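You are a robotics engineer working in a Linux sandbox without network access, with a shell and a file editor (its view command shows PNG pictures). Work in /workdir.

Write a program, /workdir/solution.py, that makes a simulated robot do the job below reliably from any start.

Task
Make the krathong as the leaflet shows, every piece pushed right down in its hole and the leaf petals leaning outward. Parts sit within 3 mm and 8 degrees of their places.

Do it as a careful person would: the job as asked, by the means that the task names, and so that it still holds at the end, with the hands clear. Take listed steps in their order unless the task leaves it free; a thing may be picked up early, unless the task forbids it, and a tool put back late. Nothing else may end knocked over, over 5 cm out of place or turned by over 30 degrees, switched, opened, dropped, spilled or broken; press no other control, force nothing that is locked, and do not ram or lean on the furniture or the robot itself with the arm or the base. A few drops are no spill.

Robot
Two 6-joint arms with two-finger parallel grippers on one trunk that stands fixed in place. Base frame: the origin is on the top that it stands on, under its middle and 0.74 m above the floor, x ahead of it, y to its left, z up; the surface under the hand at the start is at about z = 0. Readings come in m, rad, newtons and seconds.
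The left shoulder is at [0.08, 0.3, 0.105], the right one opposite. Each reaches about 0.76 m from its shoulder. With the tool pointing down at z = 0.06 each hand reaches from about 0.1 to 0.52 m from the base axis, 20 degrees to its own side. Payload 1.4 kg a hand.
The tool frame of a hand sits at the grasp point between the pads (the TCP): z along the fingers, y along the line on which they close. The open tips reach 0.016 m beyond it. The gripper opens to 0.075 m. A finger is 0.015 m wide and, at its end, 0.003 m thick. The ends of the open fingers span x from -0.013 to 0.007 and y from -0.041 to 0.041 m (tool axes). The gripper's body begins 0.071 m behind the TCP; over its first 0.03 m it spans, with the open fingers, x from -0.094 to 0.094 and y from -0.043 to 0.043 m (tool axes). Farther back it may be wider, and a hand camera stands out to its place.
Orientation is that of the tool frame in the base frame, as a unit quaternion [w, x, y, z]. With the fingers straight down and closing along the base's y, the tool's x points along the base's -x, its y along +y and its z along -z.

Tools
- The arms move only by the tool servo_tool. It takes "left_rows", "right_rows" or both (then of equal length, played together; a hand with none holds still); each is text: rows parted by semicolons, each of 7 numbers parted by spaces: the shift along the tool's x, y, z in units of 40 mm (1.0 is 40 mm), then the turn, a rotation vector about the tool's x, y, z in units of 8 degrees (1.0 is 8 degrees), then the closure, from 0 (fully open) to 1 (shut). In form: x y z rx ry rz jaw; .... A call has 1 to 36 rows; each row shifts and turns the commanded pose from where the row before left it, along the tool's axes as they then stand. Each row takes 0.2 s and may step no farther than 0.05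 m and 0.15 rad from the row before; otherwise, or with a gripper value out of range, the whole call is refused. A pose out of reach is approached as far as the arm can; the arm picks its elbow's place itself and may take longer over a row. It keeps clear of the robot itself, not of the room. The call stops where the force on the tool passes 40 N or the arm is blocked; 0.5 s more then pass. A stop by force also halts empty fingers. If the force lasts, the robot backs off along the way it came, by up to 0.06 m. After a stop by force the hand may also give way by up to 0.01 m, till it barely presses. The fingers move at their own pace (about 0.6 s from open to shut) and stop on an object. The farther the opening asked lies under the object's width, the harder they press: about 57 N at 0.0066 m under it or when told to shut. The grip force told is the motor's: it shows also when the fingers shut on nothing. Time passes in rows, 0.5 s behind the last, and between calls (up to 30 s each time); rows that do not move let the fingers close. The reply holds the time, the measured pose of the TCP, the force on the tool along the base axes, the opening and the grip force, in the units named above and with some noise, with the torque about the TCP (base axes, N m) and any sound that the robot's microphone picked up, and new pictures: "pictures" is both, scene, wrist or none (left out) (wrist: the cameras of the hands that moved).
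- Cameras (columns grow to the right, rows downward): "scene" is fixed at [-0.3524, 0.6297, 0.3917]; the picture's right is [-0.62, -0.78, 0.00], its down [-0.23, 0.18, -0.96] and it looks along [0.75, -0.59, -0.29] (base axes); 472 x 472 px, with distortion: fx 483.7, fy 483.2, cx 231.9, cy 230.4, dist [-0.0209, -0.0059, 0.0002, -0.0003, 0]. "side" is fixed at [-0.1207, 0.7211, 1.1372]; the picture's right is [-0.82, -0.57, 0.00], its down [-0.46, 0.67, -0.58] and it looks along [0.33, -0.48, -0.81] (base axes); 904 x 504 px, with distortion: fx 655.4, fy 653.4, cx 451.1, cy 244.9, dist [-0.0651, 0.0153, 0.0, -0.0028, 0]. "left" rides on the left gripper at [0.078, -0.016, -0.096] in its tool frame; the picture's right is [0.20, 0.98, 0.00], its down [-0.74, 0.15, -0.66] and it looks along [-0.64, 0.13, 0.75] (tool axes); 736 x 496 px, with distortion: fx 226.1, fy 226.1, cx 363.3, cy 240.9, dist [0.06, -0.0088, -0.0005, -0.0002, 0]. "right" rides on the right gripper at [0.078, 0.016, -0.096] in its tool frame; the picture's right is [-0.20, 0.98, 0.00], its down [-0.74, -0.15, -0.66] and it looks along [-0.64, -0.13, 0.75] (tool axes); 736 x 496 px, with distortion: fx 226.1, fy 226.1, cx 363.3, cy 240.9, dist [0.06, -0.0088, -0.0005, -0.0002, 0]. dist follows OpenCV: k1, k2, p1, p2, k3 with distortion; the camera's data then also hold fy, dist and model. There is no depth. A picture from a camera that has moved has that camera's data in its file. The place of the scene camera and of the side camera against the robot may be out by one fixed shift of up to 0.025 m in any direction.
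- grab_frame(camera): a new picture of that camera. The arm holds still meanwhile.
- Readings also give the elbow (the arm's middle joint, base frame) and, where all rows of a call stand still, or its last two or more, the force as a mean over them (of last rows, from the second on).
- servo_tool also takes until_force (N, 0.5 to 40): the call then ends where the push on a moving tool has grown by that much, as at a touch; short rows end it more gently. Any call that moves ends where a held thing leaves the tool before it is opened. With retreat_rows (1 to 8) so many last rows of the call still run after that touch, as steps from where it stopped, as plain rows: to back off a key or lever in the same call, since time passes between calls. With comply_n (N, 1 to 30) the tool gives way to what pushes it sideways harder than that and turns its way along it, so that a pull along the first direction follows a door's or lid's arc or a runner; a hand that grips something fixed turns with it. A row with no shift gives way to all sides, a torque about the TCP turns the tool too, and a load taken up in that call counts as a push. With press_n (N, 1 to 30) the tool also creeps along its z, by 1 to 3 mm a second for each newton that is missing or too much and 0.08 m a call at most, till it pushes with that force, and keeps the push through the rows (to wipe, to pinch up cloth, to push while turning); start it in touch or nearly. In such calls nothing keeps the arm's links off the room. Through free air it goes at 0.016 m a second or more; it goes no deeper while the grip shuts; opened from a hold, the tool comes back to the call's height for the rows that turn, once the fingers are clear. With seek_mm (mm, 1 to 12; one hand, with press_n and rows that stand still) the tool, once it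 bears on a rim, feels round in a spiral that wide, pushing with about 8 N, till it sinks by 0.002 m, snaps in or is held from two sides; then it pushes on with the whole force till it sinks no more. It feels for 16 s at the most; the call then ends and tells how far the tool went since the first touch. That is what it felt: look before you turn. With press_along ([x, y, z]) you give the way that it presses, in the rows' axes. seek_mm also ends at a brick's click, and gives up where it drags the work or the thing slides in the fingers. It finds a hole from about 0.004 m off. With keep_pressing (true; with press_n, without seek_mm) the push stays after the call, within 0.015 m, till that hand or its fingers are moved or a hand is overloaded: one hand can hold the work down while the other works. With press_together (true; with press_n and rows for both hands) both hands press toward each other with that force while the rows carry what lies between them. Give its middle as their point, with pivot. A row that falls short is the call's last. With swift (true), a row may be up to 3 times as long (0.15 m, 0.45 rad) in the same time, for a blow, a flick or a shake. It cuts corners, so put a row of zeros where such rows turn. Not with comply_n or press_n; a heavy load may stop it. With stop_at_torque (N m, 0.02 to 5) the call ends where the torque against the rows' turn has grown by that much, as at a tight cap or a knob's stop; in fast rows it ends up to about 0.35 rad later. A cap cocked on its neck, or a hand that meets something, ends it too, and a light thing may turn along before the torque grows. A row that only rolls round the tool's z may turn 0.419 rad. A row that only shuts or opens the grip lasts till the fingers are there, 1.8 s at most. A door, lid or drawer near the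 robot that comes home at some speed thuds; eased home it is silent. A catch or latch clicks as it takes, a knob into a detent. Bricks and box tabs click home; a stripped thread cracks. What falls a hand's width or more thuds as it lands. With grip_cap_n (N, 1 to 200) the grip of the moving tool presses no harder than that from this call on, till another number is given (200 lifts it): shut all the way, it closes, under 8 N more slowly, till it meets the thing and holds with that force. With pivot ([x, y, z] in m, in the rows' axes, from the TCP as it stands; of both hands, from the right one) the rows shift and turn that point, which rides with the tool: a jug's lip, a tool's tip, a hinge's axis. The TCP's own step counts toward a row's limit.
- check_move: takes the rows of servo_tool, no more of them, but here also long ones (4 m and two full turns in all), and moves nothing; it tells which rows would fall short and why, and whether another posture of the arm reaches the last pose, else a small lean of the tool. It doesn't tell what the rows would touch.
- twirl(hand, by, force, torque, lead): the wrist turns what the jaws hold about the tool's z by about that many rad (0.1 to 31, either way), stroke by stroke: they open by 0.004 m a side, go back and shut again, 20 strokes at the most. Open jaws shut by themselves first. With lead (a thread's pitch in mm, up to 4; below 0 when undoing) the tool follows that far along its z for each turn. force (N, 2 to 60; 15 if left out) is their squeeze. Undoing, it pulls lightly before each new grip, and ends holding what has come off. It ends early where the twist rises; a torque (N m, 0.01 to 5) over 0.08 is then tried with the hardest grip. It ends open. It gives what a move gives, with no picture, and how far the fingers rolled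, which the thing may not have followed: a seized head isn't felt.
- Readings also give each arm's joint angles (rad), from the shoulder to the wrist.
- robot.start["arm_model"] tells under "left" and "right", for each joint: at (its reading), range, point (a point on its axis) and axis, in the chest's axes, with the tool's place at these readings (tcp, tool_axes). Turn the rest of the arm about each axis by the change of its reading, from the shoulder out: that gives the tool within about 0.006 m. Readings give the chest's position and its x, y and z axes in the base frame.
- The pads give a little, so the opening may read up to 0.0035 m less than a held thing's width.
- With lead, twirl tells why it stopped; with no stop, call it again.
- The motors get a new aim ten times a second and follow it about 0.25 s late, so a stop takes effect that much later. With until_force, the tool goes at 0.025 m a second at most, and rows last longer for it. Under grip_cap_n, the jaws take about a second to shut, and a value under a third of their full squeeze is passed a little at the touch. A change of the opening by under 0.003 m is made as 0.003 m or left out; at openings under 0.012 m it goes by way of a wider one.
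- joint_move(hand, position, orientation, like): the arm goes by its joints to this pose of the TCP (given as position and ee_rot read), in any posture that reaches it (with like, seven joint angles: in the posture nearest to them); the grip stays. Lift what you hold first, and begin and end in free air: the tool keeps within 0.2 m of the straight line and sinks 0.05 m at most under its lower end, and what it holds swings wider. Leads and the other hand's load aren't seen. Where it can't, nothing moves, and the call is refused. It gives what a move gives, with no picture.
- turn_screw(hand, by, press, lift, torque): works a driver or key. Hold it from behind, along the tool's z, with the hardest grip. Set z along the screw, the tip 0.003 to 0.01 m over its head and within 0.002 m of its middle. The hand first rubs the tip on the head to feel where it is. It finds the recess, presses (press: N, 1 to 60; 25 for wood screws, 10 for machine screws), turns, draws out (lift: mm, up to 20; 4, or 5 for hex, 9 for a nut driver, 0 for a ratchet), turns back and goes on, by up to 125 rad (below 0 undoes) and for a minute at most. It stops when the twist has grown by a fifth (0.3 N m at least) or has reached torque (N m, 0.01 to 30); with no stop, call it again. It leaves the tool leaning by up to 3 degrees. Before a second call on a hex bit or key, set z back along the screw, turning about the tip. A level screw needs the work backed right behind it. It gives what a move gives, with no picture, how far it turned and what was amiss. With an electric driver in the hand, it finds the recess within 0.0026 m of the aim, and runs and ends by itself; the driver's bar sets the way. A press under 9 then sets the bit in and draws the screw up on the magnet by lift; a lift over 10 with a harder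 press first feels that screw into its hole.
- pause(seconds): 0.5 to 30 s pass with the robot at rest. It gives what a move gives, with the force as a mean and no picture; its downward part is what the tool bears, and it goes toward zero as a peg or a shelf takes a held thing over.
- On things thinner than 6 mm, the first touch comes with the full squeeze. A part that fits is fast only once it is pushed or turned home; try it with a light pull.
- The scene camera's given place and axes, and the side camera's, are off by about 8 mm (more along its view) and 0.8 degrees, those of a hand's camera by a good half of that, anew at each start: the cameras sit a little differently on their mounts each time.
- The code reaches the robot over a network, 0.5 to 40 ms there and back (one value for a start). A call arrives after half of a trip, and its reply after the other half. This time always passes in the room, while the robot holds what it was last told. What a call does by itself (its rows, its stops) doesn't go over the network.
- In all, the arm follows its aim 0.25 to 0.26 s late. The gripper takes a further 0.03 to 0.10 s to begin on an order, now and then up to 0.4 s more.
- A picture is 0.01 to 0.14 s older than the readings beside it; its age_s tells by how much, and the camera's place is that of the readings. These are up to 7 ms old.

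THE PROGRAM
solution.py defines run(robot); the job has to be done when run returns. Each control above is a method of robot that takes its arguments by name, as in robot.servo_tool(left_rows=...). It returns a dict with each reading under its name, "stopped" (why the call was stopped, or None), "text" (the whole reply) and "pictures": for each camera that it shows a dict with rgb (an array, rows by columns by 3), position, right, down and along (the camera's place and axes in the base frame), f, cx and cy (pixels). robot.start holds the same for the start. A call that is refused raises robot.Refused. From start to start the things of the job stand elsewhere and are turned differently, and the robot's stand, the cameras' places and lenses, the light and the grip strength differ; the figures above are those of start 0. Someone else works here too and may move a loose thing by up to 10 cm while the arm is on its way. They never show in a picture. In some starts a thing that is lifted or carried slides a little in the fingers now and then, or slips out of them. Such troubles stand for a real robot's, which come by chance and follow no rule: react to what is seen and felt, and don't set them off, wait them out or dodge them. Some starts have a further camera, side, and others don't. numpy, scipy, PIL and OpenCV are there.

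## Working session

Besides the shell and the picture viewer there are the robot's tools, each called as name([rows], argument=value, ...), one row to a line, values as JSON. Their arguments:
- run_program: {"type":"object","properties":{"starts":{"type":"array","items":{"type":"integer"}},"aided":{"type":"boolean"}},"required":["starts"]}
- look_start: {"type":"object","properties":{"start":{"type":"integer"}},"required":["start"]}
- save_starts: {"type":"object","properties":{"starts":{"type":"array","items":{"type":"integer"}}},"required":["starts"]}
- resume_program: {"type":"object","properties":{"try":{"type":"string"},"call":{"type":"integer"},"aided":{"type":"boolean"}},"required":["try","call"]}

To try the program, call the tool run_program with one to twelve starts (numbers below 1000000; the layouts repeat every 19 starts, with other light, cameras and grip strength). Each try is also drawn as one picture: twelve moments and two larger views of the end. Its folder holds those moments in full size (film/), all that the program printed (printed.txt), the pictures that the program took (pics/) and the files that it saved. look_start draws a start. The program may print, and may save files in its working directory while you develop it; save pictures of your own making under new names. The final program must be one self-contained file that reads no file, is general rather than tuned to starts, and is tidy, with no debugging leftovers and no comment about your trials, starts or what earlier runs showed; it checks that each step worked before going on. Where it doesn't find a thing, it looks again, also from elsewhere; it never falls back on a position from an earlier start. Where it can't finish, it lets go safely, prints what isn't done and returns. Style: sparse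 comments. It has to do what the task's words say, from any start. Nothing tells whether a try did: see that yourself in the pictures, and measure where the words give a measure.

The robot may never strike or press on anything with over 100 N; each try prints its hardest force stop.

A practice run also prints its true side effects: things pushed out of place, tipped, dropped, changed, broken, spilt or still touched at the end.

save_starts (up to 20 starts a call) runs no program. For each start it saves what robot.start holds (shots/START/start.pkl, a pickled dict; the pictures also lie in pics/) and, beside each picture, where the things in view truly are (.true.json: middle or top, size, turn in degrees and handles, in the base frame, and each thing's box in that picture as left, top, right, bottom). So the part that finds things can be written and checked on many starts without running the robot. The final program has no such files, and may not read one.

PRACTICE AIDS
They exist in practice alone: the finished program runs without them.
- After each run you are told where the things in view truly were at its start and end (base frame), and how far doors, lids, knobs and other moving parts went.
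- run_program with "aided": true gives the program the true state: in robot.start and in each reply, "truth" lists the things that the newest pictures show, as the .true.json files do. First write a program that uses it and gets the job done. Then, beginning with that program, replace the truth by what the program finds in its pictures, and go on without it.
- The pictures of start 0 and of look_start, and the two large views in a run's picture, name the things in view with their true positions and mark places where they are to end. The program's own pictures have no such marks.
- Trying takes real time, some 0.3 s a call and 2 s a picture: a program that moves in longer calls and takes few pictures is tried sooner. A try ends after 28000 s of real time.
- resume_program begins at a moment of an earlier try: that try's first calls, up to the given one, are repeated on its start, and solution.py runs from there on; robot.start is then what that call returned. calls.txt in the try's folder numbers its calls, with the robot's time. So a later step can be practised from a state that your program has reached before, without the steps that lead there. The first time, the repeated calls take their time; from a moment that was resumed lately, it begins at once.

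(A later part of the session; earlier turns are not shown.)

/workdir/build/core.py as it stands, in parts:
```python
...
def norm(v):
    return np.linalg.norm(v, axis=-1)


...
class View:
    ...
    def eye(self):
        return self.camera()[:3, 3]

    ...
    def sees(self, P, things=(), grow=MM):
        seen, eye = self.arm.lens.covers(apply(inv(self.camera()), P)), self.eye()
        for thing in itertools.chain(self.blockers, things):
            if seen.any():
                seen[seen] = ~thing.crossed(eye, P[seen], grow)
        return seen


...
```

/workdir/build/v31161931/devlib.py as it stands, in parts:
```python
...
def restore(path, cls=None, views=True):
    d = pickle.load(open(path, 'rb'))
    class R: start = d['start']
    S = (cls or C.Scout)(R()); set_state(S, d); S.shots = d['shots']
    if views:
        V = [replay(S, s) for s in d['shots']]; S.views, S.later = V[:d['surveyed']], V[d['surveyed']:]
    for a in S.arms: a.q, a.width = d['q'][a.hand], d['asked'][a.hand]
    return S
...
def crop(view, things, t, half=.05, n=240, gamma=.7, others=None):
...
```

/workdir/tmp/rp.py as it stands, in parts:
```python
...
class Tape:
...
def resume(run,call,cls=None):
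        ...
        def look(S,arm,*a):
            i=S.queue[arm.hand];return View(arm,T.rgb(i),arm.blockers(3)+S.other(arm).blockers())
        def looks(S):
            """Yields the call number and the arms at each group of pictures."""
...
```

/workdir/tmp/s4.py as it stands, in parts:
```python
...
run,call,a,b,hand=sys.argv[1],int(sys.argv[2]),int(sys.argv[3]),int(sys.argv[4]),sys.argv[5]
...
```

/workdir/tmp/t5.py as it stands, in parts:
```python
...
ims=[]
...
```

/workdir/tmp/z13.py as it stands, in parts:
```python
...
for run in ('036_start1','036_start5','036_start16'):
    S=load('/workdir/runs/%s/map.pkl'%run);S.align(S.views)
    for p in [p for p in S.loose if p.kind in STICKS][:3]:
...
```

run_program(starts=[57,33,36,37,24,35])

```text
start 57: the program ran to its end; ended at 3174 s after 2475 calls; force stops 0; side effects: none; picture: runs/050_start57/film.png
truly, at the start (base frame, m): krathong base middle [0.363, 0.012, 0.02], turned -91.0 degrees; marigold flower middle [0.325, -0.245, 0.032], turned -85.0 degrees; marigold flower middle [0.27, -0.305, 0.035], turned -90.0 degrees; marigold flower middle [0.202, -0.343, 0.023], turned 17.0 degrees; globe amaranth flower middle [0.335, -0.129, 0.022], turned -157.0 degrees; globe amaranth flower middle [0.474, -0.338, 0.031], turned -66.0 degrees; globe amaranth flower middle [0.397, -0.434, 0.031], turned -14.0 degrees; folded leaf petal middle [0.141, 0.356, 0.004], turned 114.0 degrees; folded leaf petal middle [0.21, 0.261, 0.013], turned -178.0 degrees; folded leaf petal middle [0.216, 0.162, 0.016], turned -170.0 degrees; folded leaf petal middle [0.339, 0.382, 0.056], turned -87.0 degrees; folded leaf petal middle [0.343, 0.297, 0.056], turned -87.0 degrees; folded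 leaf petal middle [0.341, 0.155, 0.024], turned -12.0 degrees; folded leaf petal middle [0.424, 0.386, 0.056], turned -87.0 degrees; folded leaf petal middle [0.483, 0.322, 0.012], turned 141.0 degrees; folded leaf petal middle [0.38, 0.185, 0.016], turned -162.0 degrees
truly, at the end (base frame, m): krathong base middle [0.363, 0.012, 0.02], turned -91.0 degrees; marigold flower middle [0.388, 0.054, 0.046], turned -48.0 degrees; marigold flower middle [0.387, -0.031, 0.046], turned -27.0 degrees; marigold flower middle [0.314, 0.013, 0.046], turned -154.0 degrees; globe amaranth flower middle [0.335, -0.034, 0.045], turned -170.0 degrees; globe amaranth flower middle [0.417, 0.011, 0.045], turned -71.0 degrees; globe amaranth flower middle [0.337, 0.059, 0.045], turned 52.0 degrees; folded leaf petal middle [0.43, -0.047, 0.067], turned -132.0 degrees; folded leaf petal middle [0.32, 0.089, 0.067], turned 28.0 degrees; folded leaf petal middle [0.281, 0.044, 0.067], turned 69.0 degrees; folded leaf petal middle [0.377, -0.075, 0.067], turned -171.0 degrees; folded leaf petal middle [0.28, -0.017, 0.067], turned 108.0 degrees; folded leaf petal middle [0.451, 0.01, 0.067], turned -92.0 degrees; folded leaf petal middle [0.38, 0.099, 0.067], turned -11.0 degrees; folded leaf petal middle [0.318, -0.064, 0.067], turned 149.0 degrees; folded leaf petal middle [0.432, 0.067, 0.067], turned -51.0 degrees
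The krathong is made.

start 33: the program ran to its end; ended at 3939 s after 2724 calls; force stops 0; side effects: none; picture: runs/050_start33/film.png
truly, at the start (base frame, m): krathong base middle [0.335, 0.081, 0.02], turned 101.0 degrees; marigold flower middle [0.388, -0.145, 0.032], turned -69.0 degrees; marigold flower middle [0.27, -0.205, 0.035], turned -90.0 degrees; globe amaranth flower middle [0.374, -0.081, 0.031], turned 169.0 degrees; globe amaranth flower middle [0.472, -0.269, 0.031], turned -6.0 degrees; globe amaranth flower middle [0.389, -0.195, 0.019], turned 44.0 degrees; folded leaf petal middle [0.208, 0.526, 0.013], turned -8.0 degrees; folded leaf petal middle [0.134, 0.417, 0.004], turned 80.0 degrees; folded leaf petal middle [0.262, 0.238, 0.013], turned -159.0 degrees; folded leaf petal middle [0.41, 0.46, 0.027], turned -90.0 degrees; folded leaf petal middle [0.362, 0.395, 0.056], turned -90.0 degrees; folded leaf petal middle [0.362, 0.31, 0.056], turned -90.0 degrees; folded leaf petal middle [0.435, 0.549, 0.015], turned 81.0 degrees; folded leaf petal middle [0.447, 0.395, 0.056], turned -90.0 degrees; folded leaf petal middle [0.447, 0.31, 0.056], turned -90.0 degrees; krathong taper middle [0.44, -0.115, 0.055], turned -90.0 degrees
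truly, at the end (base frame, m): krathong base middle [0.335, 0.081, 0.02], turned 101.0 degrees; marigold flower middle [0.384, 0.09, 0.046], turned 101.0 degrees; marigold flower middle [0.319, 0.035, 0.046], turned -111.0 degrees; marigold flower middle [0.304, 0.118, 0.046], turned -147.0 degrees; globe amaranth flower middle [0.283, 0.071, 0.045], turned -66.0 degrees; globe amaranth flower middle [0.371, 0.04, 0.045], turned 119.0 degrees; globe amaranth flower middle [0.354, 0.132, 0.045], turned 52.0 degrees; folded leaf petal middle [0.249, 0.065, 0.067], turned 101.0 degrees; folded leaf petal middle [0.304, 0.164, 0.067], turned 21.0 degrees; folded leaf petal middle [0.259, 0.124, 0.067], turned 61.0 degrees; folded leaf petal middle [0.393, 0.014, 0.067], turned -139.0 degrees; folded leaf petal middle [0.423, 0.066, 0.067], turned -99.0 degrees; folded leaf petal middle [0.337, -0.007, 0.067], turned -179.0 degrees; folded leaf petal middle [0.412, 0.126, 0.067], turned -60.0 degrees; folded leaf petal middle [0.28, 0.013, 0.067], turned 141.0 degrees; folded leaf petal middle [0.365, 0.164, 0.067], turned -20.0 degrees
The krathong is made.

start 36: the program ran to its end; ended at 2799 s after 1929 calls; force stops 0; side effects: none; picture: runs/050_start36/film.png
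truly, at the start (base frame, m): krathong base middle [0.277, 0.036, 0.02], turned -94.0 degrees; marigold flower middle [0.243, -0.114, 0.032], turned -157.0 degrees; marigold flower middle [0.138, -0.241, 0.023], turned -173.0 degrees; marigold flower middle [0.154, -0.333, 0.023], turned -41.0 degrees; globe amaranth flower middle [0.416, -0.016, 0.01], turned 135.0 degrees; globe amaranth flower middle [0.288, -0.4, 0.031], turned 143.0 degrees; globe amaranth flower middle [0.411, -0.386, 0.031], turned -1.0 degrees; folded leaf petal middle [0.191, 0.418, 0.024], turned -103.0 degrees; folded leaf petal middle [0.227, 0.345, 0.056], turned -90.0 degrees; folded leaf petal middle [0.182, 0.273, 0.021], turned -74.0 degrees; folded leaf petal middle [0.335, 0.419, 0.026], turned -90.0 degrees; folded leaf petal middle [0.35, 0.342, 0.016], turned 0.0 degrees; folded leaf petal middle [0.251, 0.155, 0.004], turned 132.0 degrees; folded leaf petal middle [0.37, 0.499, 0.018], turned 24.0 degrees; folded leaf petal middle [0.449, 0.331, 0.014], turned 162.0 degrees; folded leaf petal middle [0.398, 0.261, 0.056], turned -88.0 degrees
truly, at the end (base frame, m): krathong base middle [0.277, 0.036, 0.02], turned -94.0 degrees; marigold flower middle [0.228, 0.039, 0.046], turned 173.0 degrees; marigold flower middle [0.304, 0.076, 0.046], turned 51.0 degrees; marigold flower middle [0.299, -0.008, 0.046], turned 173.0 degrees; globe amaranth flower middle [0.253, 0.084, 0.045], turned 118.0 degrees; globe amaranth flower middle [0.247, -0.009, 0.045], turned -33.0 degrees; globe amaranth flower middle [0.331, 0.032, 0.045], turned 61.0 degrees; folded leaf petal middle [0.365, 0.03, 0.067], turned -94.0 degrees; folded leaf petal middle [0.298, 0.122, 0.067], turned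 -14.0 degrees; folded leaf petal middle [0.341, -0.026, 0.067], turned -134.0 degrees; folded leaf petal middle [0.197, 0.072, 0.067], turned 66.0 degrees; folded leaf petal middle [0.287, -0.052, 0.067], turned -174.0 degrees; folded leaf petal middle [0.349, 0.088, 0.067], turned -54.0 degrees; folded leaf petal middle [0.238, 0.115, 0.067], turned 26.0 degrees; folded leaf petal middle [0.192, 0.011, 0.067], turned 106.0 degrees; folded leaf petal middle [0.228, -0.037, 0.067], turned 145.0 degrees
The krathong is made.

start 37: the program ran to its end; ended at 6512 s after 3676 calls; force stops 0; side effects: none; picture: runs/050_start37/film.png
truly, at the start (base frame, m): krathong base middle [0.312, -0.06, 0.02], turned -89.0 degrees; marigold flower middle [0.287, -0.475, 0.032], turned -43.0 degrees; marigold flower middle [0.2, -0.365, 0.032], turned -80.0 degrees; marigold flower middle [0.221, -0.434, 0.035], turned -90.0 degrees; globe amaranth flower middle [0.321, -0.19, 0.022], turned -75.0 degrees; globe amaranth flower middle [0.265, -0.199, 0.022], turned 106.0 degrees; globe amaranth flower middle [0.338, -0.403, 0.031], turned 54.0 degrees; folded leaf petal middle [0.141, 0.309, 0.004], turned -169.0 degrees; folded leaf petal middle [0.155, 0.242, 0.013], turned -156.0 degrees; folded leaf petal middle [0.151, 0.082, 0.006], turned -180.0 degrees; folded leaf petal middle [0.337, 0.338, 0.016], turned -162.0 degrees; folded leaf petal middle [0.309, 0.249, 0.056], turned -89.0 degrees; folded leaf petal middle [0.269, 0.094, 0.014], turned -125.0 degrees; folded leaf petal middle [0.445, 0.314, 0.014], turned -122.0 degrees; folded leaf petal middle [0.452, 0.242, 0.012], turned -121.0 degrees; folded leaf petal middle [0.362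, 0.107, 0.013], turned 13.0 degrees
truly, at the end (base frame, m): krathong base middle [0.312, -0.06, 0.02], turned -89.0 degrees; marigold flower middle [0.336, -0.102, 0.046], turned 21.0 degrees; marigold flower middle [0.336, -0.018, 0.046], turned 7.0 degrees; marigold flower middle [0.263, -0.061, 0.046], turned 49.0 degrees; globe amaranth flower middle [0.284, -0.014, 0.045], turned -159.0 degrees; globe amaranth flower middle [0.285, -0.107, 0.045], turned 126.0 degrees; globe amaranth flower middle [0.366, -0.06, 0.045], turned 19.0 degrees; folded leaf petal middle [0.117, 0.382, 0.004], turned -179.0 degrees; folded leaf petal middle [0.228, -0.031, 0.067], turned 71.0 degrees; folded leaf petal middle [0.328, -0.147, 0.067], turned -170.0 degrees; folded leaf petal middle [0.326, 0.027, 0.067], turned -11.0 degrees; folded leaf petal middle [0.229, -0.091, 0.067], turned 111.0 degrees; folded leaf petal middle [0.268, -0.137, 0.067], turned 151.0 degrees; folded leaf petal middle [0.379, -0.003, 0.067], turned -51.0 degrees; folded leaf petal middle [0.4, -0.06, 0.067], turned -90.0 degrees; folded leaf petal middle [0.267, 0.016, 0.067], turned 30.0 degrees
Not done: 1 of 9 petal holes are not filled

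start 24: the program ran to its end; ended at 3413 s after 2898 calls; force stops 0; side effects: none; picture: runs/050_start24/film.png
truly, at the start (base frame, m): krathong base middle [0.278, -0.095, 0.02], turned -97.0 degrees; marigold flower middle [0.321, -0.561, 0.023], turned -98.0 degrees; marigold flower middle [0.124, -0.399, 0.023], turned -39.0 degrees; marigold flower middle [0.151, -0.499, 0.014], turned -21.0 degrees; globe amaranth flower middle [0.396, -0.303, 0.031], turned 76.0 degrees; globe amaranth flower middle [0.296, -0.256, 0.031], turned 96.0 degrees; globe amaranth flower middle [0.403, -0.424, 0.031], turned 104.0 degrees; folded leaf petal middle [0.181, 0.376, 0.004], turned 65.0 degrees; folded leaf petal middle [0.277, 0.195, 0.056], turned -90.0 degrees; folded leaf petal middle [0.277, 0.11, 0.056], turned -90.0 degrees; folded leaf petal middle [0.428, 0.356, 0.012], turned 46.0 degrees; folded leaf petal middle [0.389, 0.25, 0.025], turned 132.0 degrees; folded leaf petal middle [0.362, 0.11, 0.056], turned -90.0 degrees; folded leaf petal middle [0.48, 0.348, 0.016], turned -131.0 degrees; folded leaf petal middle [0.482, 0.196, 0.016], turned -14.0 degrees; folded leaf petal middle [0.447, 0.11, 0.056], turned -90.0 degrees
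truly, at the end (base frame, m): krathong base middle [0.278, -0.095, 0.02], turned -97.0 degrees; marigold flower middle [0.229, -0.089, 0.046], turned -18.0 degrees; marigold flower middle [0.297, -0.139, 0.046], turned 14.0 degrees; marigold flower middle [0.307, -0.055, 0.046], turned -12.0 degrees; globe amaranth flower middle [0.246, -0.138, 0.045], turned 132.0 degrees; globe amaranth flower middle [0.332, -0.101, 0.045], turned 2.0 degrees; globe amaranth flower middle [0.257, -0.045, 0.045], turned 171.0 degrees; folded leaf petal middle [0.304, -0.01, 0.067], turned -17.0 degrees; folded leaf petal middle [0.225, -0.165, 0.067], turned 143.0 degrees; folded leaf petal middle [0.339, -0.158, 0.067], turned -137.0 degrees; folded leaf petal middle [0.284, -0.183, 0.067], turned -176.0 degrees; folded leaf petal middle [0.199, -0.055, 0.067], turned 63.0 degrees; folded leaf petal middle [0.243, -0.013, 0.067], turned 22.0 degrees; folded leaf petal middle [0.192, -0.115, 0.067], turned 103.0 degrees; folded leaf petal middle [0.352, -0.046, 0.067], turned -57.0 degrees; folded leaf petal middle [0.366, -0.105, 0.067], turned -97.0 degrees
The krathong is made.

start 35: the program ran to its end; ended at 9445 s after 6079 calls; force stops 0; side effects: kr amaranth3 on the floor; picture: runs/050_start35/film.png
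truly, at the start (base frame, m): krathong base middle [0.315, -0.129, 0.02], turned -1.0 degrees; marigold flower middle [0.365, -0.536, 0.032], turned -15.0 degrees; marigold flower middle [0.114, -0.439, 0.023], turned -45.0 degrees; marigold flower middle [0.135, -0.507, 0.014], turned -164.0 degrees; globe amaranth flower middle [0.46, -0.164, 0.022], turned -117.0 degrees; globe amaranth flower middle [0.397, -0.436, 0.031], turned -162.0 degrees; globe amaranth flower middle [0.462, -0.545, 0.031], turned -8.0 degrees; folded leaf petal middle [0.226, 0.311, 0.02], turned -67.0 degrees; folded leaf petal middle [0.184, 0.145, 0.005], turned 165.0 degrees; folded leaf petal middle [0.273, 0.107, 0.056], turned -90.0 degrees; folded leaf petal middle [0.384, 0.334, 0.016], turned -158.0 degrees; folded leaf petal middle [0.368, 0.215, 0.032], turned 90.0 degrees; folded leaf petal middle [0.338, 0.042, 0.019], turned 158.0 degrees; folded leaf petal middle [0.507, 0.309, 0.01], turned -83.0 degrees; folded leaf petal middle [0.443, 0.192, 0.056], turned -90.0 degrees; folded leaf petal middle [0.446, -0.004, 0.004], turned -172.0 degrees
truly, at the end (base frame, m): krathong base middle [0.315, -0.129, 0.02], turned -1.0 degrees; marigold flower middle [0.358, -0.106, 0.046], turned -16.0 degrees; marigold flower middle [0.314, -0.179, 0.046], turned -163.0 degrees; marigold flower middle [0.273, -0.105, 0.046], turned 51.0 degrees; globe amaranth flower middle [0.268, -0.156, 0.045], turned -98.0 degrees; globe amaranth flower middle [0.316, -0.076, 0.045], turned -160.0 degrees; globe amaranth flower middle [0.374, -0.875, -0.73], turned -113.0 degrees; folded leaf petal middle [0.391, -0.175, 0.067], turned -122.0 degrees; folded leaf petal middle [0.316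, -0.041, 0.067], turned -2.0 degrees; folded leaf petal middle [0.402, -0.115, 0.067], turned -80.0 degrees; folded leaf petal middle [0.283, -0.212, 0.067], turned 159.0 degrees; folded leaf petal middle [0.259, -0.061, 0.067], turned 39.0 degrees; folded leaf petal middle [0.344, -0.213, 0.067], turned -161.0 degrees; folded leaf petal middle [0.228, -0.113, 0.067], turned 79.0 degrees; folded leaf petal middle [0.372, -0.062, 0.067], turned -41.0 degrees; folded leaf petal middle [0.238, -0.173, 0.067], turned 120.0 degrees
Not done: 1 of 3 amaranth holes are not filled
```

```bash
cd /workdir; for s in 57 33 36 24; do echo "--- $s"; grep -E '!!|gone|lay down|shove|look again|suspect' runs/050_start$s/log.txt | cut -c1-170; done
```

```text
--- 57
1213 !! SETBACK the petal has left the fingers < work_on carry_on upright upright check_hold check_hold
1335 == shove [0.2  0.26 0.01] by left to [0.19 0.24] cost 2.3 (2504 s, cpu 296, 671 MB)
1482 == lay down petal by left (2687 s, cpu 310, 671 MB)
1909 == lay down petal by left (3362 s, cpu 378, 671 MB)
2317 !! SETBACK row 16 (row 16: joint 4 at its end (1 is at the shoulder); short by 0.034 m and 0.035 rad; another posture of the arm reaches the last pose) < work_on car
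2337 !! SETBACK row 25 (row 25: joint 4 at its end (1 is at the shoulder); short by 0.01 m and 0.035 rad; another posture of the arm reaches the last pose) < work_on carr
--- 33
286 !! SETBACK the fingers missed the marigold < work_on pick pick
487 !! SETBACK the marigold has left the fingers < work_on carry_on upright upright check_hold check_hold
533 !! SETBACK the marigold has left the fingers < work_on pick pick check_hold check_hold
572 == lay down marigold by right (1138 s, cpu 144, 632 MB)
898 !! SETBACK no clear way for the right arm < work_on carry_on upright upright travel
904 !! SETBACK no clear way for the right arm < work_on carry_on upright upright travel
910 !! SETBACK no clear way for the right arm < work_on carry_on upright upright travel
920 !! SETBACK no clear way for the right arm < work_on carry_on upright upright travel
930 !! SETBACK no clear way for the right arm < work_on carry_on upright upright travel
936 !! SETBACK no clear way for the right arm < work_on carry_on upright upright travel
942 !! SETBACK no clear way for the right arm < work_on carry_on upright upright travel
952 !! SETBACK no clear way for the right arm < work_on carry_on upright upright travel
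962 !! SETBACK no clear way for the right arm < work_on carry_on upright upright travel
972 !! SETBACK no clear way for the right arm < work_on carry_on upright upright travel
982 !! SETBACK no clear way for the right arm < work_on carry_on upright upright travel
992 !! SETBACK no clear way for the right arm < work_on carry_on upright upright travel
1002 !! SETBACK no clear way for the right arm < work_on carry_on upright upright travel
1008 !! SETBACK no clear way for the right arm < work_on carry_on upright upright travel
1014 !! SETBACK no clear way for the right arm < work_on carry_on upright upright travel
1020 !! SETBACK no clear way for the right arm < work_on carry_on upright upright travel
1026 !! SETBACK no clear way for the right arm < work_on carry_on upright upright travel
1032 !! SETBACK no clear way for the right arm < work_on carry_on upright upright travel
1038 !! SETBACK no clear way for the right arm < work_on carry_on upright upright travel
1044 !! SETBACK no clear way for the right arm < work_on carry_on upright upright travel
1050 !! SETBACK no clear way for the right arm < work_on carry_on upright upright travel
1056 !! SETBACK no clear way for the right arm < work_on carry_on upright upright travel
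1062 !! SETBACK no clear way for the right arm < work_on carry_on upright upright travel
1068 !! SETBACK no clear way for the right arm < work_on carry_on upright upright travel
1074 !! SETBACK no clear way for the right arm < work_on carry_on upright upright travel
1076 == lay down amaranth by right (2450 s, cpu 468, 632 MB)
1080 !! SETBACK no clear way for the right arm < <lambda> lay_down lay_down travel
1082 == lay down amaranth by right (2488 s, cpu 481, 632 MB)
1086 !! SETBACK no clear way for the right arm < <lambda> lay_down lay_down travel
1088 == lay down amaranth by right (2523 s, cpu 494, 632 MB)
1092 !! SETBACK no clear way for the right arm < <lambda> lay_down lay_down travel
1685 !! SETBACK the petal has turned in the fingers < work_on carry_on set_in set_in lowest
1687 == lay down petal by left (3652 s, cpu 618, 632 MB)
1959 !! SETBACK the petal has left the fingers < work_on pick pick check_hold check_hold
1982 == shove [0.43 0.55 0.02] by left to [0.34 0.59] cost 5.5 (4191 s, cpu 679, 643 MB)
2062 == lay down petal by left (4289 s, cpu 685, 644 MB)
2067 !! SETBACK row 14 (row 14: joint 4 at its end (1 is at the shoulder); short by 0.01 m and 0.07 rad) < work_on carry_on lay_down lay_down travel run_through play
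2069 == lay down petal by left (4313 s, cpu 690, 644 MB)
2107 !! SETBACK something is in the way of the left hand < work_on pick pick settle
2433 !! SETBACK the incense is not where it was < work_on pick pick refit
2607 !! SETBACK the amaranth has turned in the fingers < work_on carry_on set_in set_in lowest
--- 36
206 !! SETBACK the marigold is not where it was < work_on pick pick refit
619 !! SETBACK stopped in row 1 (left hand): the held thing left the tool; the commanded pose is now the measured one < work_on pick pick slide play
1240 == lay down petal by left (2620 s, cpu 296, 609 MB)
1390 == shove [0.33 0.34 0.02] by left to [0.33 0.2 ] cost 2.9 (2935 s, cpu 343, 621 MB)
1498 == lay down petal by left (3095 s, cpu 355, 633 MB)
1828 !! SETBACK row 9, 10, 11, 12, 13, 14, 15 (row 9: the arm would meet the other arm; short by 0.026 m and 0.07 rad; another posture of the arm reaches the last pose) <
--- 24
324 !! SETBACK the marigold is not where it was < work_on pick pick refit
390 == lay down marigold by right (724 s, cpu 106, 681 MB)
779 == look again (1361 s, cpu 174, 690 MB)
876 !! SETBACK no amaranth can be taken < work_on
877 == look again (1499 s, cpu 190, 708 MB)
964 !! SETBACK no amaranth can be taken < work_on
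964 == look again (1632 s, cpu 208, 708 MB)
2420 == lay down petal by left (3893 s, cpu 398, 708 MB)
```

```bash
cd /workdir; grep -vE '^[0-9]+ +fix' runs/050_start35/log.txt | cut -c1-170 | head -70
```

```text
120 == mapped {'marigold': 0, 'amaranth': 0, 'petal': 0, 'candle': 0, 'incense': 0} (260 s, cpu 59, 454 MB)
120 == pick marigold [ 0.39 -0.53  0.03] tilt 0 by right  lean -18 risk 0.2 cost 0.5 (273 s, cpu 64, 534 MB)
124 !! SETBACK the marigold is not where it was < work_on pick pick refit
136   closer [ 0.39 -0.53  0.03] (0.06,) [('ama', '0.88', 0), ('ama', '0.82', 0), ('inc', '0.78', 2), ('inc', '0.77', 2), ('mar', '0.61', 131)]
137 == pick marigold [ 0.16 -0.51  0.02] tilt 58 by right  lean 32 risk 0.7 cost 1.8 (355 s, cpu 73, 683 MB)
150   closed marigold True s47.0/0.0 s34.3/1.2 s34.3/1.2
154 == set marigold in 1 by right lean 32 (379 s, cpu 75, 683 MB)
224 ++ SEATED 1 marigold
229 == pick marigold [ 0.14 -0.44  0.02] tilt 179 by right  lean -144 risk 0.6 cost 4.1 (510 s, cpu 85, 683 MB)
247   closed marigold True s47.3/0.1 s44.2/0.1 s34.3/0.8 s34.3/1.2
251 == lay down marigold by right (545 s, cpu 90, 683 MB)
279   closer [ 0.2  -0.08  0.02] (0.06,) [('mar', '0.60', 91)]
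280 == pick marigold [ 0.2  -0.08  0.02] tilt 91 by right  lean -78 risk 0.4 cost 2.3 (604 s, cpu 97, 684 MB)
302   closed marigold True s47.5/0.0 s44.4/0.0 s47.5/0.1 s44.4/0.0 s34.8/2.3 s34.8/1.9
306 == upright marigold by right lean -80 swing -64 cost 2.7 at [0.39 0.03 0.16] (637 s, cpu 100, 684 MB)
351   lean now -20 hold 5.6
352 == set marigold in 2 by right lean -20 (719 s, cpu 102, 684 MB)
386 ++ SEATED 2 marigold
391 == pick marigold [ 0.42 -0.49  0.03] tilt 131 by right  lean 99 risk 2.3 cost 5.1 (800 s, cpu 111, 684 MB)
414   closed marigold True s47.8/0.0 s43.7/0.0 s46.8/0.0 s34.1/0.9 s34.1/0.8
418 == upright marigold by right lean 98 swing 50 cost 4.6 at [0.36 0.04 0.17] (838 s, cpu 113, 684 MB)
453   lean now 44 hold 2.4
454 == upright marigold by right lean 44 swing 68 cost 1.5 at [0.37 0.08 0.11] (908 s, cpu 116, 684 MB)
489   lean now -31 hold 3.6
490 == set marigold in 0 by right lean -31 (973 s, cpu 119, 684 MB)
522 ++ SEATED 0 marigold
527 == pick amaranth [ 0.48 -0.16  0.02] tilt 1 by right  lean -18 risk 0.2 cost 0.5 (1047 s, cpu 128, 684 MB)
552   closed amaranth True s35.0/0.1 s23.3/0.6 s35.3/0.0 s22.6/1.4 s22.6/2.4
556 == set amaranth in 5 by right lean -18 (1083 s, cpu 131, 684 MB)
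588 ++ SEATED 5 amaranth
593 == pick amaranth [ 0.42 -0.43  0.03] tilt 0 by right  lean -26 risk 0.5 cost 0.9 (1163 s, cpu 140, 684 MB)
621   closed amaranth True s35.5/0.1 s32.4/0.1 s35.5/0.1 s32.4/0.1 s22.8/1.3 s22.8/1.5
625 == set amaranth in 4 by right lean -20 (1200 s, cpu 143, 684 MB)
661 ++ SEATED 4 amaranth
666 == pick amaranth [ 0.49 -0.54  0.03] tilt 0 by right  lean 16 risk 0.8 cost 1.6 (1276 s, cpu 149, 684 MB)
669 !! SETBACK the amaranth is not where it was < work_on pick pick refit
683   closer [ 0.49 -0.54  0.03] (0.06,) [('inc', '0.78', 2), ('inc', '0.58', 3)]
697   closer [ 0.49 -0.54  0.03] (0.13,) [('inc', '0.78', 2), ('inc', '0.60', 3)]
698 == look again (1345 s, cpu 154, 688 MB)
748   missing {'marigold': 0, 'amaranth': 1, 'petal': 0, 'candle': 0, 'incense': 0}
748 !! SETBACK no amaranth can be taken < work_on
748 == look again (1431 s, cpu 162, 688 MB)
798   missing {'marigold': 0, 'amaranth': 1, 'petal': 0, 'candle': 0, 'incense': 0}
798 !! SETBACK no amaranth can be taken < work_on
798 == look again (1508 s, cpu 171, 688 MB)
855   missing {'marigold': 0, 'amaranth': 1, 'petal': 0, 'candle': 0, 'incense': 0}
855 !! SETBACK no amaranth can be taken < work_on
855 == look again (1589 s, cpu 180, 688 MB)
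905   missing {'marigold': 0, 'amaranth': 1, 'petal': 0, 'candle': 0, 'incense': 0}
905 !! SETBACK no amaranth can be taken < work_on
905 == look again (1665 s, cpu 188, 688 MB)
960   missing {'marigold': 0, 'amaranth': 1, 'petal': 0, 'candle': 0, 'incense': 0}
960 !! SETBACK no amaranth can be taken < work_on
960 == look again (1752 s, cpu 198, 688 MB)
1010   missing {'marigold': 0, 'amaranth': 1, 'petal': 0, 'candle': 0, 'incense': 0}
1010 !! SETBACK no amaranth can be taken < work_on
1010 == look again (1834 s, cpu 207, 688 MB)
1060   missing {'marigold': 0, 'amaranth': 1, 'petal': 0, 'candle': 0, 'incense': 0}
1060 !! SETBACK no amaranth can be taken < work_on
1060 == look again (1919 s, cpu 218, 688 MB)
1116   missing {'marigold': 0, 'amaranth': 1, 'petal': 0, 'candle': 0, 'incense': 0}
1116 !! SETBACK no amaranth can be taken < work_on
1116 == look again (2003 s, cpu 229, 688 MB)
1171   missing {'marigold': 0, 'amaranth': 1, 'petal': 0, 'candle': 0, 'incense': 0}
1171 !! SETBACK no amaranth can be taken < work_on
1171 == look again (2087 s, cpu 239, 688 MB)
1223   missing {'marigold': 0, 'amaranth': 1, 'petal': 0, 'candle': 0, 'incense': 0}
1223 !! SETBACK no amaranth can be taken < work_on
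1223 == look again (2168 s, cpu 248, 688 MB)
1273   missing {'marigold': 0, 'amaranth': 1, 'petal': 0, 'candle': 0, 'incense': 0}
```

```bash
cd /workdir; awk '$1>=386 && $1<=420 || $1>=660 && $1<=700' runs/050_start35/log.txt | cut -c1-170; ls runs/050_start35 runs/050_start35/film; ls runs/050_start35/pics | head -5;  ls runs/050_start35/pics | wc -l; cat tmp/rp.py; cat tmp/s4.py
```

```text
386 ++ SEATED 2 marigold
390   fix-seated 2 q0.58 n117 [0.1 -0.1 0.2|0.7 1.1 -0.0]
391 == pick marigold [ 0.42 -0.49  0.03] tilt 131 by right  lean 99 risk 2.3 cost 5.1 (800 s, cpu 111, 684 MB)
396   fix mar q0.60 moved [0.6 0.1 -0.1|0.4 -1.1 -0.4] dr 1.6 sh0.79/150
401   fix mar q0.64 moved [-0.1 0.2 -0.1|1.6 -0.8 -0.0] dr 0.5 sh0.70/74
414   closed marigold True s47.8/0.0 s43.7/0.0 s46.8/0.0 s34.1/0.9 s34.1/0.8
417   fix mar q0.69 moved [2.9 0.7 -0.4|-1.1 -6.6 -0.4] dr 0.0 w34.1 f1.0 l98 
418 == upright marigold by right lean 98 swing 50 cost 4.6 at [0.36 0.04 0.17] (838 s, cpu 113, 684 MB)
660   fix ama q0.55 moved [0.0 -0.0 0.2|0.0 0.0 -0.1] dr 0.3 0.2 hole 0.4|0.1 tip [  0.   -0.1 -16.8] s0.91 w22.8 f1.4 l-24 sh0.97/187,0.20/15
661 ++ SEATED 4 amaranth
665   fix-seated 4 q0.70 n110 [0.2 0.1 -0.8|-0.0 -0.1 0.2]
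666 == pick amaranth [ 0.49 -0.54  0.03] tilt 0 by right  lean 16 risk 0.8 cost 1.6 (1276 s, cpu 149, 684 MB)
669   fix ama q-0.39 moved [-0.1 0.2 0.0|-0.0 -0.0 -0.1] dr 1.4 sh0.80/235
669 !! SETBACK the amaranth is not where it was < work_on pick pick refit
683   closer [ 0.49 -0.54  0.03] (0.06,) [('inc', '0.78', 2), ('inc', '0.58', 3)]
697   closer [ 0.49 -0.54  0.03] (0.13,) [('inc', '0.78', 2), ('inc', '0.60', 3)]
698 == look again (1345 s, cpu 154, 688 MB)
runs/050_start35:
calls.pkl
calls.txt
film
film.png
fits
log.txt
map.pkl
pics
printed.txt
solution.py
states

runs/050_start35/film:
00_0s.png
01_130s.png
02_377s.png
03_915s.png
04_1396s.png
05_2125s.png
06_3392s.png
07_4170s.png
08_5129s.png
09_6306s.png
10_7764s.png
11_9445s.png
000_left.json
000_left.png
000_right.json
000_right.png
000_scene.json
3222
"""Replays the looks of a recorded try from one of its saved states."""
from hd import *
import os,re,json
class Tape:
    def __init__(s,run):
        s.dir=min(glob.glob('/workdir/runs/%s*'%run),key=len);s.log=pickle.load(open(s.dir+'/calls.pkl','rb'))
        s.first=min(int(f[:4]) for f in os.listdir(s.dir+'/states')) if 'look_around' not in open(s.dir+'/solution.py').read() else 0
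        pics=sorted((int(f.split('_')[0]),f) for f in os.listdir(s.dir+'/pics') if f.endswith('png') and not f.startswith('000'))
        grabs=[i for i,l in enumerate(s.log) if l[0]=='grab_frame'];s.pic=dict(zip(grabs[::-1],[f for _,f in pics][::-1]))
    def rgb(s,i): return cv2.imread(s.dir+'/pics/'+s.pic[i])[...,::-1].copy()
def resume(run,call,cls=None):
    T=Tape(run)
    class Rep(cls or Worker):
        def look(S,arm,*a):
            i=S.queue[arm.hand];return View(arm,T.rgb(i),arm.blockers(3)+S.other(arm).blockers())
        def looks(S):
            """Yields the call number and the arms at each group of pictures."""
            S.queue={}
            for i in range(call-T.first,len(T.log)):
                name,k,r=T.log[i]
                if name=='grab_frame':
                    S.queue[k['camera']]=i
                    if i+1==len(T.log) or T.log[i+1][0]!='grab_frame': yield i+1+T.first,[a for a in S.arms if a.hand in S.queue];S.queue={}
                elif name!='check_move':
                    for a in S.arms:
                        q=a.q;a.read(r)
                        if np.abs(a.q-q).max()>.25: a.drift=np.eye(4)
    d=pickle.load(open(T.dir+'/states/%04d.pkl'%call,'rb'))
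    class R: start=d['start'];Refused=Exception
    last=[l for l in T.log[:call-T.first] if l[0] not in('grab_frame','check_move')]
    R.start=dict(d['start'],**last[-1][2]) if last else d['start']
    S=begin(Rep,R,T.dir+'/states/%04d.pkl'%call);S.tape=T
    return S
from rp import *
run,call,a,b,hand=sys.argv[1],int(sys.argv[2]),int(sys.argv[3]),int(sys.argv[4]),sys.argv[5]
S=resume(run,call,Job);arm=getattr(S,hand);L=S.tape.log
names={id(t):n for n,t in [('base',S.base),('rackL',S.racks[0]),('rackR',S.racks[1])]+[('back%d'%k,t) for k,t in enumerate(S.backdrop)]+[('loose '+p.kind,p) for p in S.loose]+[('seated%d'%k,p) for k,p in S.seated.items()]}
for i in range(a-1,b):
    name,k,r=L[i]
    if name in('grab_frame','check_move'): continue
    for x in S.arms: x.read(r)
    T=arm.tool();c,rad=arm.balls(arm.q[None],arm.width)
    g=sorted((gaps(c[:,2:],rad[2:],[t]).min(),names.get(id(t),'stand'),gaps(c[:,2:],rad[2:],[t]).argmin()) for t in S.obstacles())[:3]
    print(i+1,name[:5],len(k.get(hand+'_rows','').split(';')),(T[:3,3]*1e3).round(1),'z',T[:3,2].round(2),'F',np.round(r[hand+'_ft_force']),'q',arm.q.round(2),['%.1f %s %d'%(x*1e3,n,j) for x,n,j in g])
```

```bash
cd /workdir/tmp; cat > u1.py <<'EOF'
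# where does a spot show in the recorded pictures: u1.py RUN state a b x y z
from rp import *
run,call,a,b=sys.argv[1],int(sys.argv[2]),int(sys.argv[3]),int(sys.argv[4]);spot=np.array(list(map(float,sys.argv[5:8])))
half=float(sys.argv[8]) if len(sys.argv)>8 else .07
S=resume(run,call,Job);ims=[]
for n,arms in S.looks():
    if n>b: break
    if n<a: continue
    for arm in arms:
        v=S.look(arm)
        if v.sees(spot[None])[0] and norm(v.eye()-spot)<.6:
            im=crop(v,[],spot,half,200);cv2.putText(im,'%d%s'%(n,arm.hand[0]),(2,12),0,.45,(255,255,255));ims.append(im)
print(len(ims))
if len(ims)>24: ims=[ims[int(k)] for k in np.linspace(0,len(ims)-1,24)]
while len(ims)%6: ims.append(ims[0]*0)
cv2.imwrite('m.png',np.vstack([np.hstack(ims[k:k+6]) for k in range(0,len(ims),6)]))
EOF
python u1.py 050_start35 120 120 700 0.49 -0.54 0.03
```

```text
24
```

View /workdir/tmp/m.png

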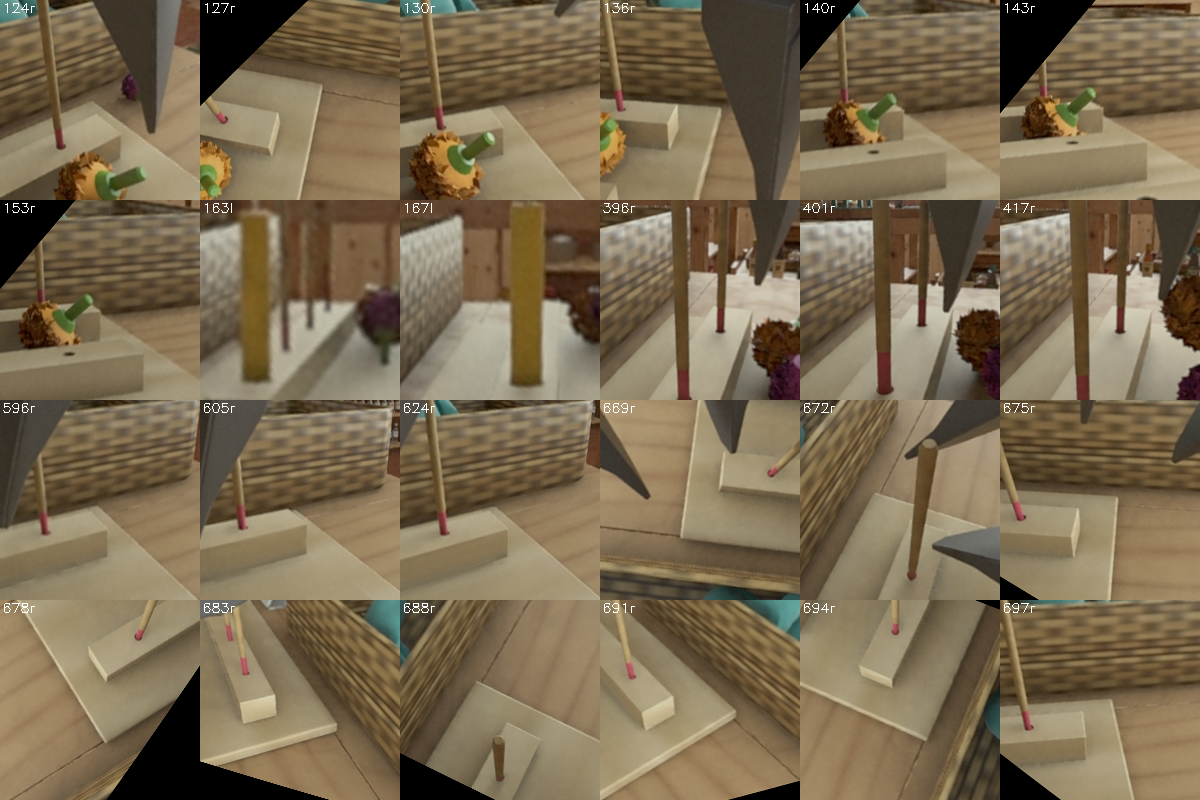

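```bash
cd /workdir/tmp; python s4.py 050_start35 120 105 125 right | cut -c1-220; sed -n 110,126p ../runs/050_start35/calls.txt | cut -c1-150
cat > u2.py <<'EOF'
from rp import *
run=sys.argv[1];spot=np.array(list(map(float,sys.argv[2:5])))
S=restore('/workdir/runs/%s/map.pkl'%run,Job);ims=[]
for n,v in enumerate(S.views+S.later):
    if v.sees(spot[None])[0] and norm(v.eye()-spot)<.6:
        im=crop(v,[],spot,.13,300);cv2.putText(im,'%d%s'%(n,v.arm.hand[0]),(2,12),0,.45,(255,255,255));ims.append(im)
print(len(ims),len(S.views),len(S.later))
ims=ims[-12:]
while len(ims)%4: ims.append(ims[0]*0)
cv2.imwrite('m.png',np.vstack([np.hstack(ims[k:k+4]) for k in range(0,len(ims),4)]))
EOF
python u2.py 050_start35 0.44 -0.54 0.03
```

```text
106 servo 1 [ 319.  -298.5  277.2] z [ 0.65  0.01 -0.76] F [0. 1. 0.] q [-0.   -0.35  1.6   1.3   1.57 -0.  ] ['35.0 back0 0', '35.0 back1 0', '35.0 back2 0']
108 servo 15 [  83.  -516.3  171.6] z [ 0.59 -0.28 -0.76] F [ 0.  0. -1.] q [-1.8  -0.32  1.97  1.42  0.9  -0.95] ['35.0 back0 0', '35.0 back1 0', '35.0 back2 0']
111 servo 23 [ 196.5 -650.1  207.4] z [ 0.77 -0.01 -0.64] F [ 0.  0. -1.] q [-1.61  0.39  1.39  1.49  0.71  1.04] ['35.0 back0 0', '35.0 back1 0', '35.0 back2 0']
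114 servo 7 [ 239.2 -536.5  226.5] z [ 0.63  0.04 -0.78] F [ 0. -1.  1.] q [-1.39 -0.04  1.72  1.47  0.91  1.39] ['35.0 back0 0', '35.0 back1 0', '35.0 back2 0']
117 servo 12 [ 381.1 -445.9  238.6] z [ 0.36 -0.06 -0.93] F [-2.  0. -2.] q [-0.63  0.09  1.36  1.46  1.41  1.46] ['35.0 back0 0', '35.0 back1 0', '35.0 back2 0']
120 servo 27 [ 318.5 -298.5  278. ] z [ 0.65  0.02 -0.76] F [ 0. -1.  1.] q [-0.01 -0.35  1.6   1.3   1.56 -0.  ] ['35.0 back0 0', '35.0 back1 0', '35.0 back2 0']
121 servo 1 [ 318.3 -297.9  278.2] z [ 0.65  0.01 -0.76] F [-0. -1. -1.] q [-0.   -0.35  1.6   1.31  1.57 -0.  ] ['35.0 back0 0', '35.0 back1 0', '35.0 back2 0']
123 servo 12 [ 380.6 -519.3   87.7] z [ 0.2  -0.24 -0.95] F [-2.  0.  1.] q [-0.61  0.34  1.58  1.03  1.67  0.44] ['27.1 loose marigold 87', '34.2 loose incense 82', '35.0 back0 0']
110 190.7 s check_move
111 195.8 s servo_tool
112 195.8 s grab_frame
113 196.0 s check_move
114 198.0 s servo_tool
115 198.0 s grab_frame
116 198.2 s check_move
117 201.1 s servo_tool
118 201.2 s grab_frame
119 201.3 s check_move
120 207.2 s servo_tool
121 238.1 s servo_tool
122 238.2 s check_move
123 241.2 s servo_tool
124 241.2 s grab_frame
125 241.5 s check_move
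126 245.6 s servo_tool
11 30 0
```

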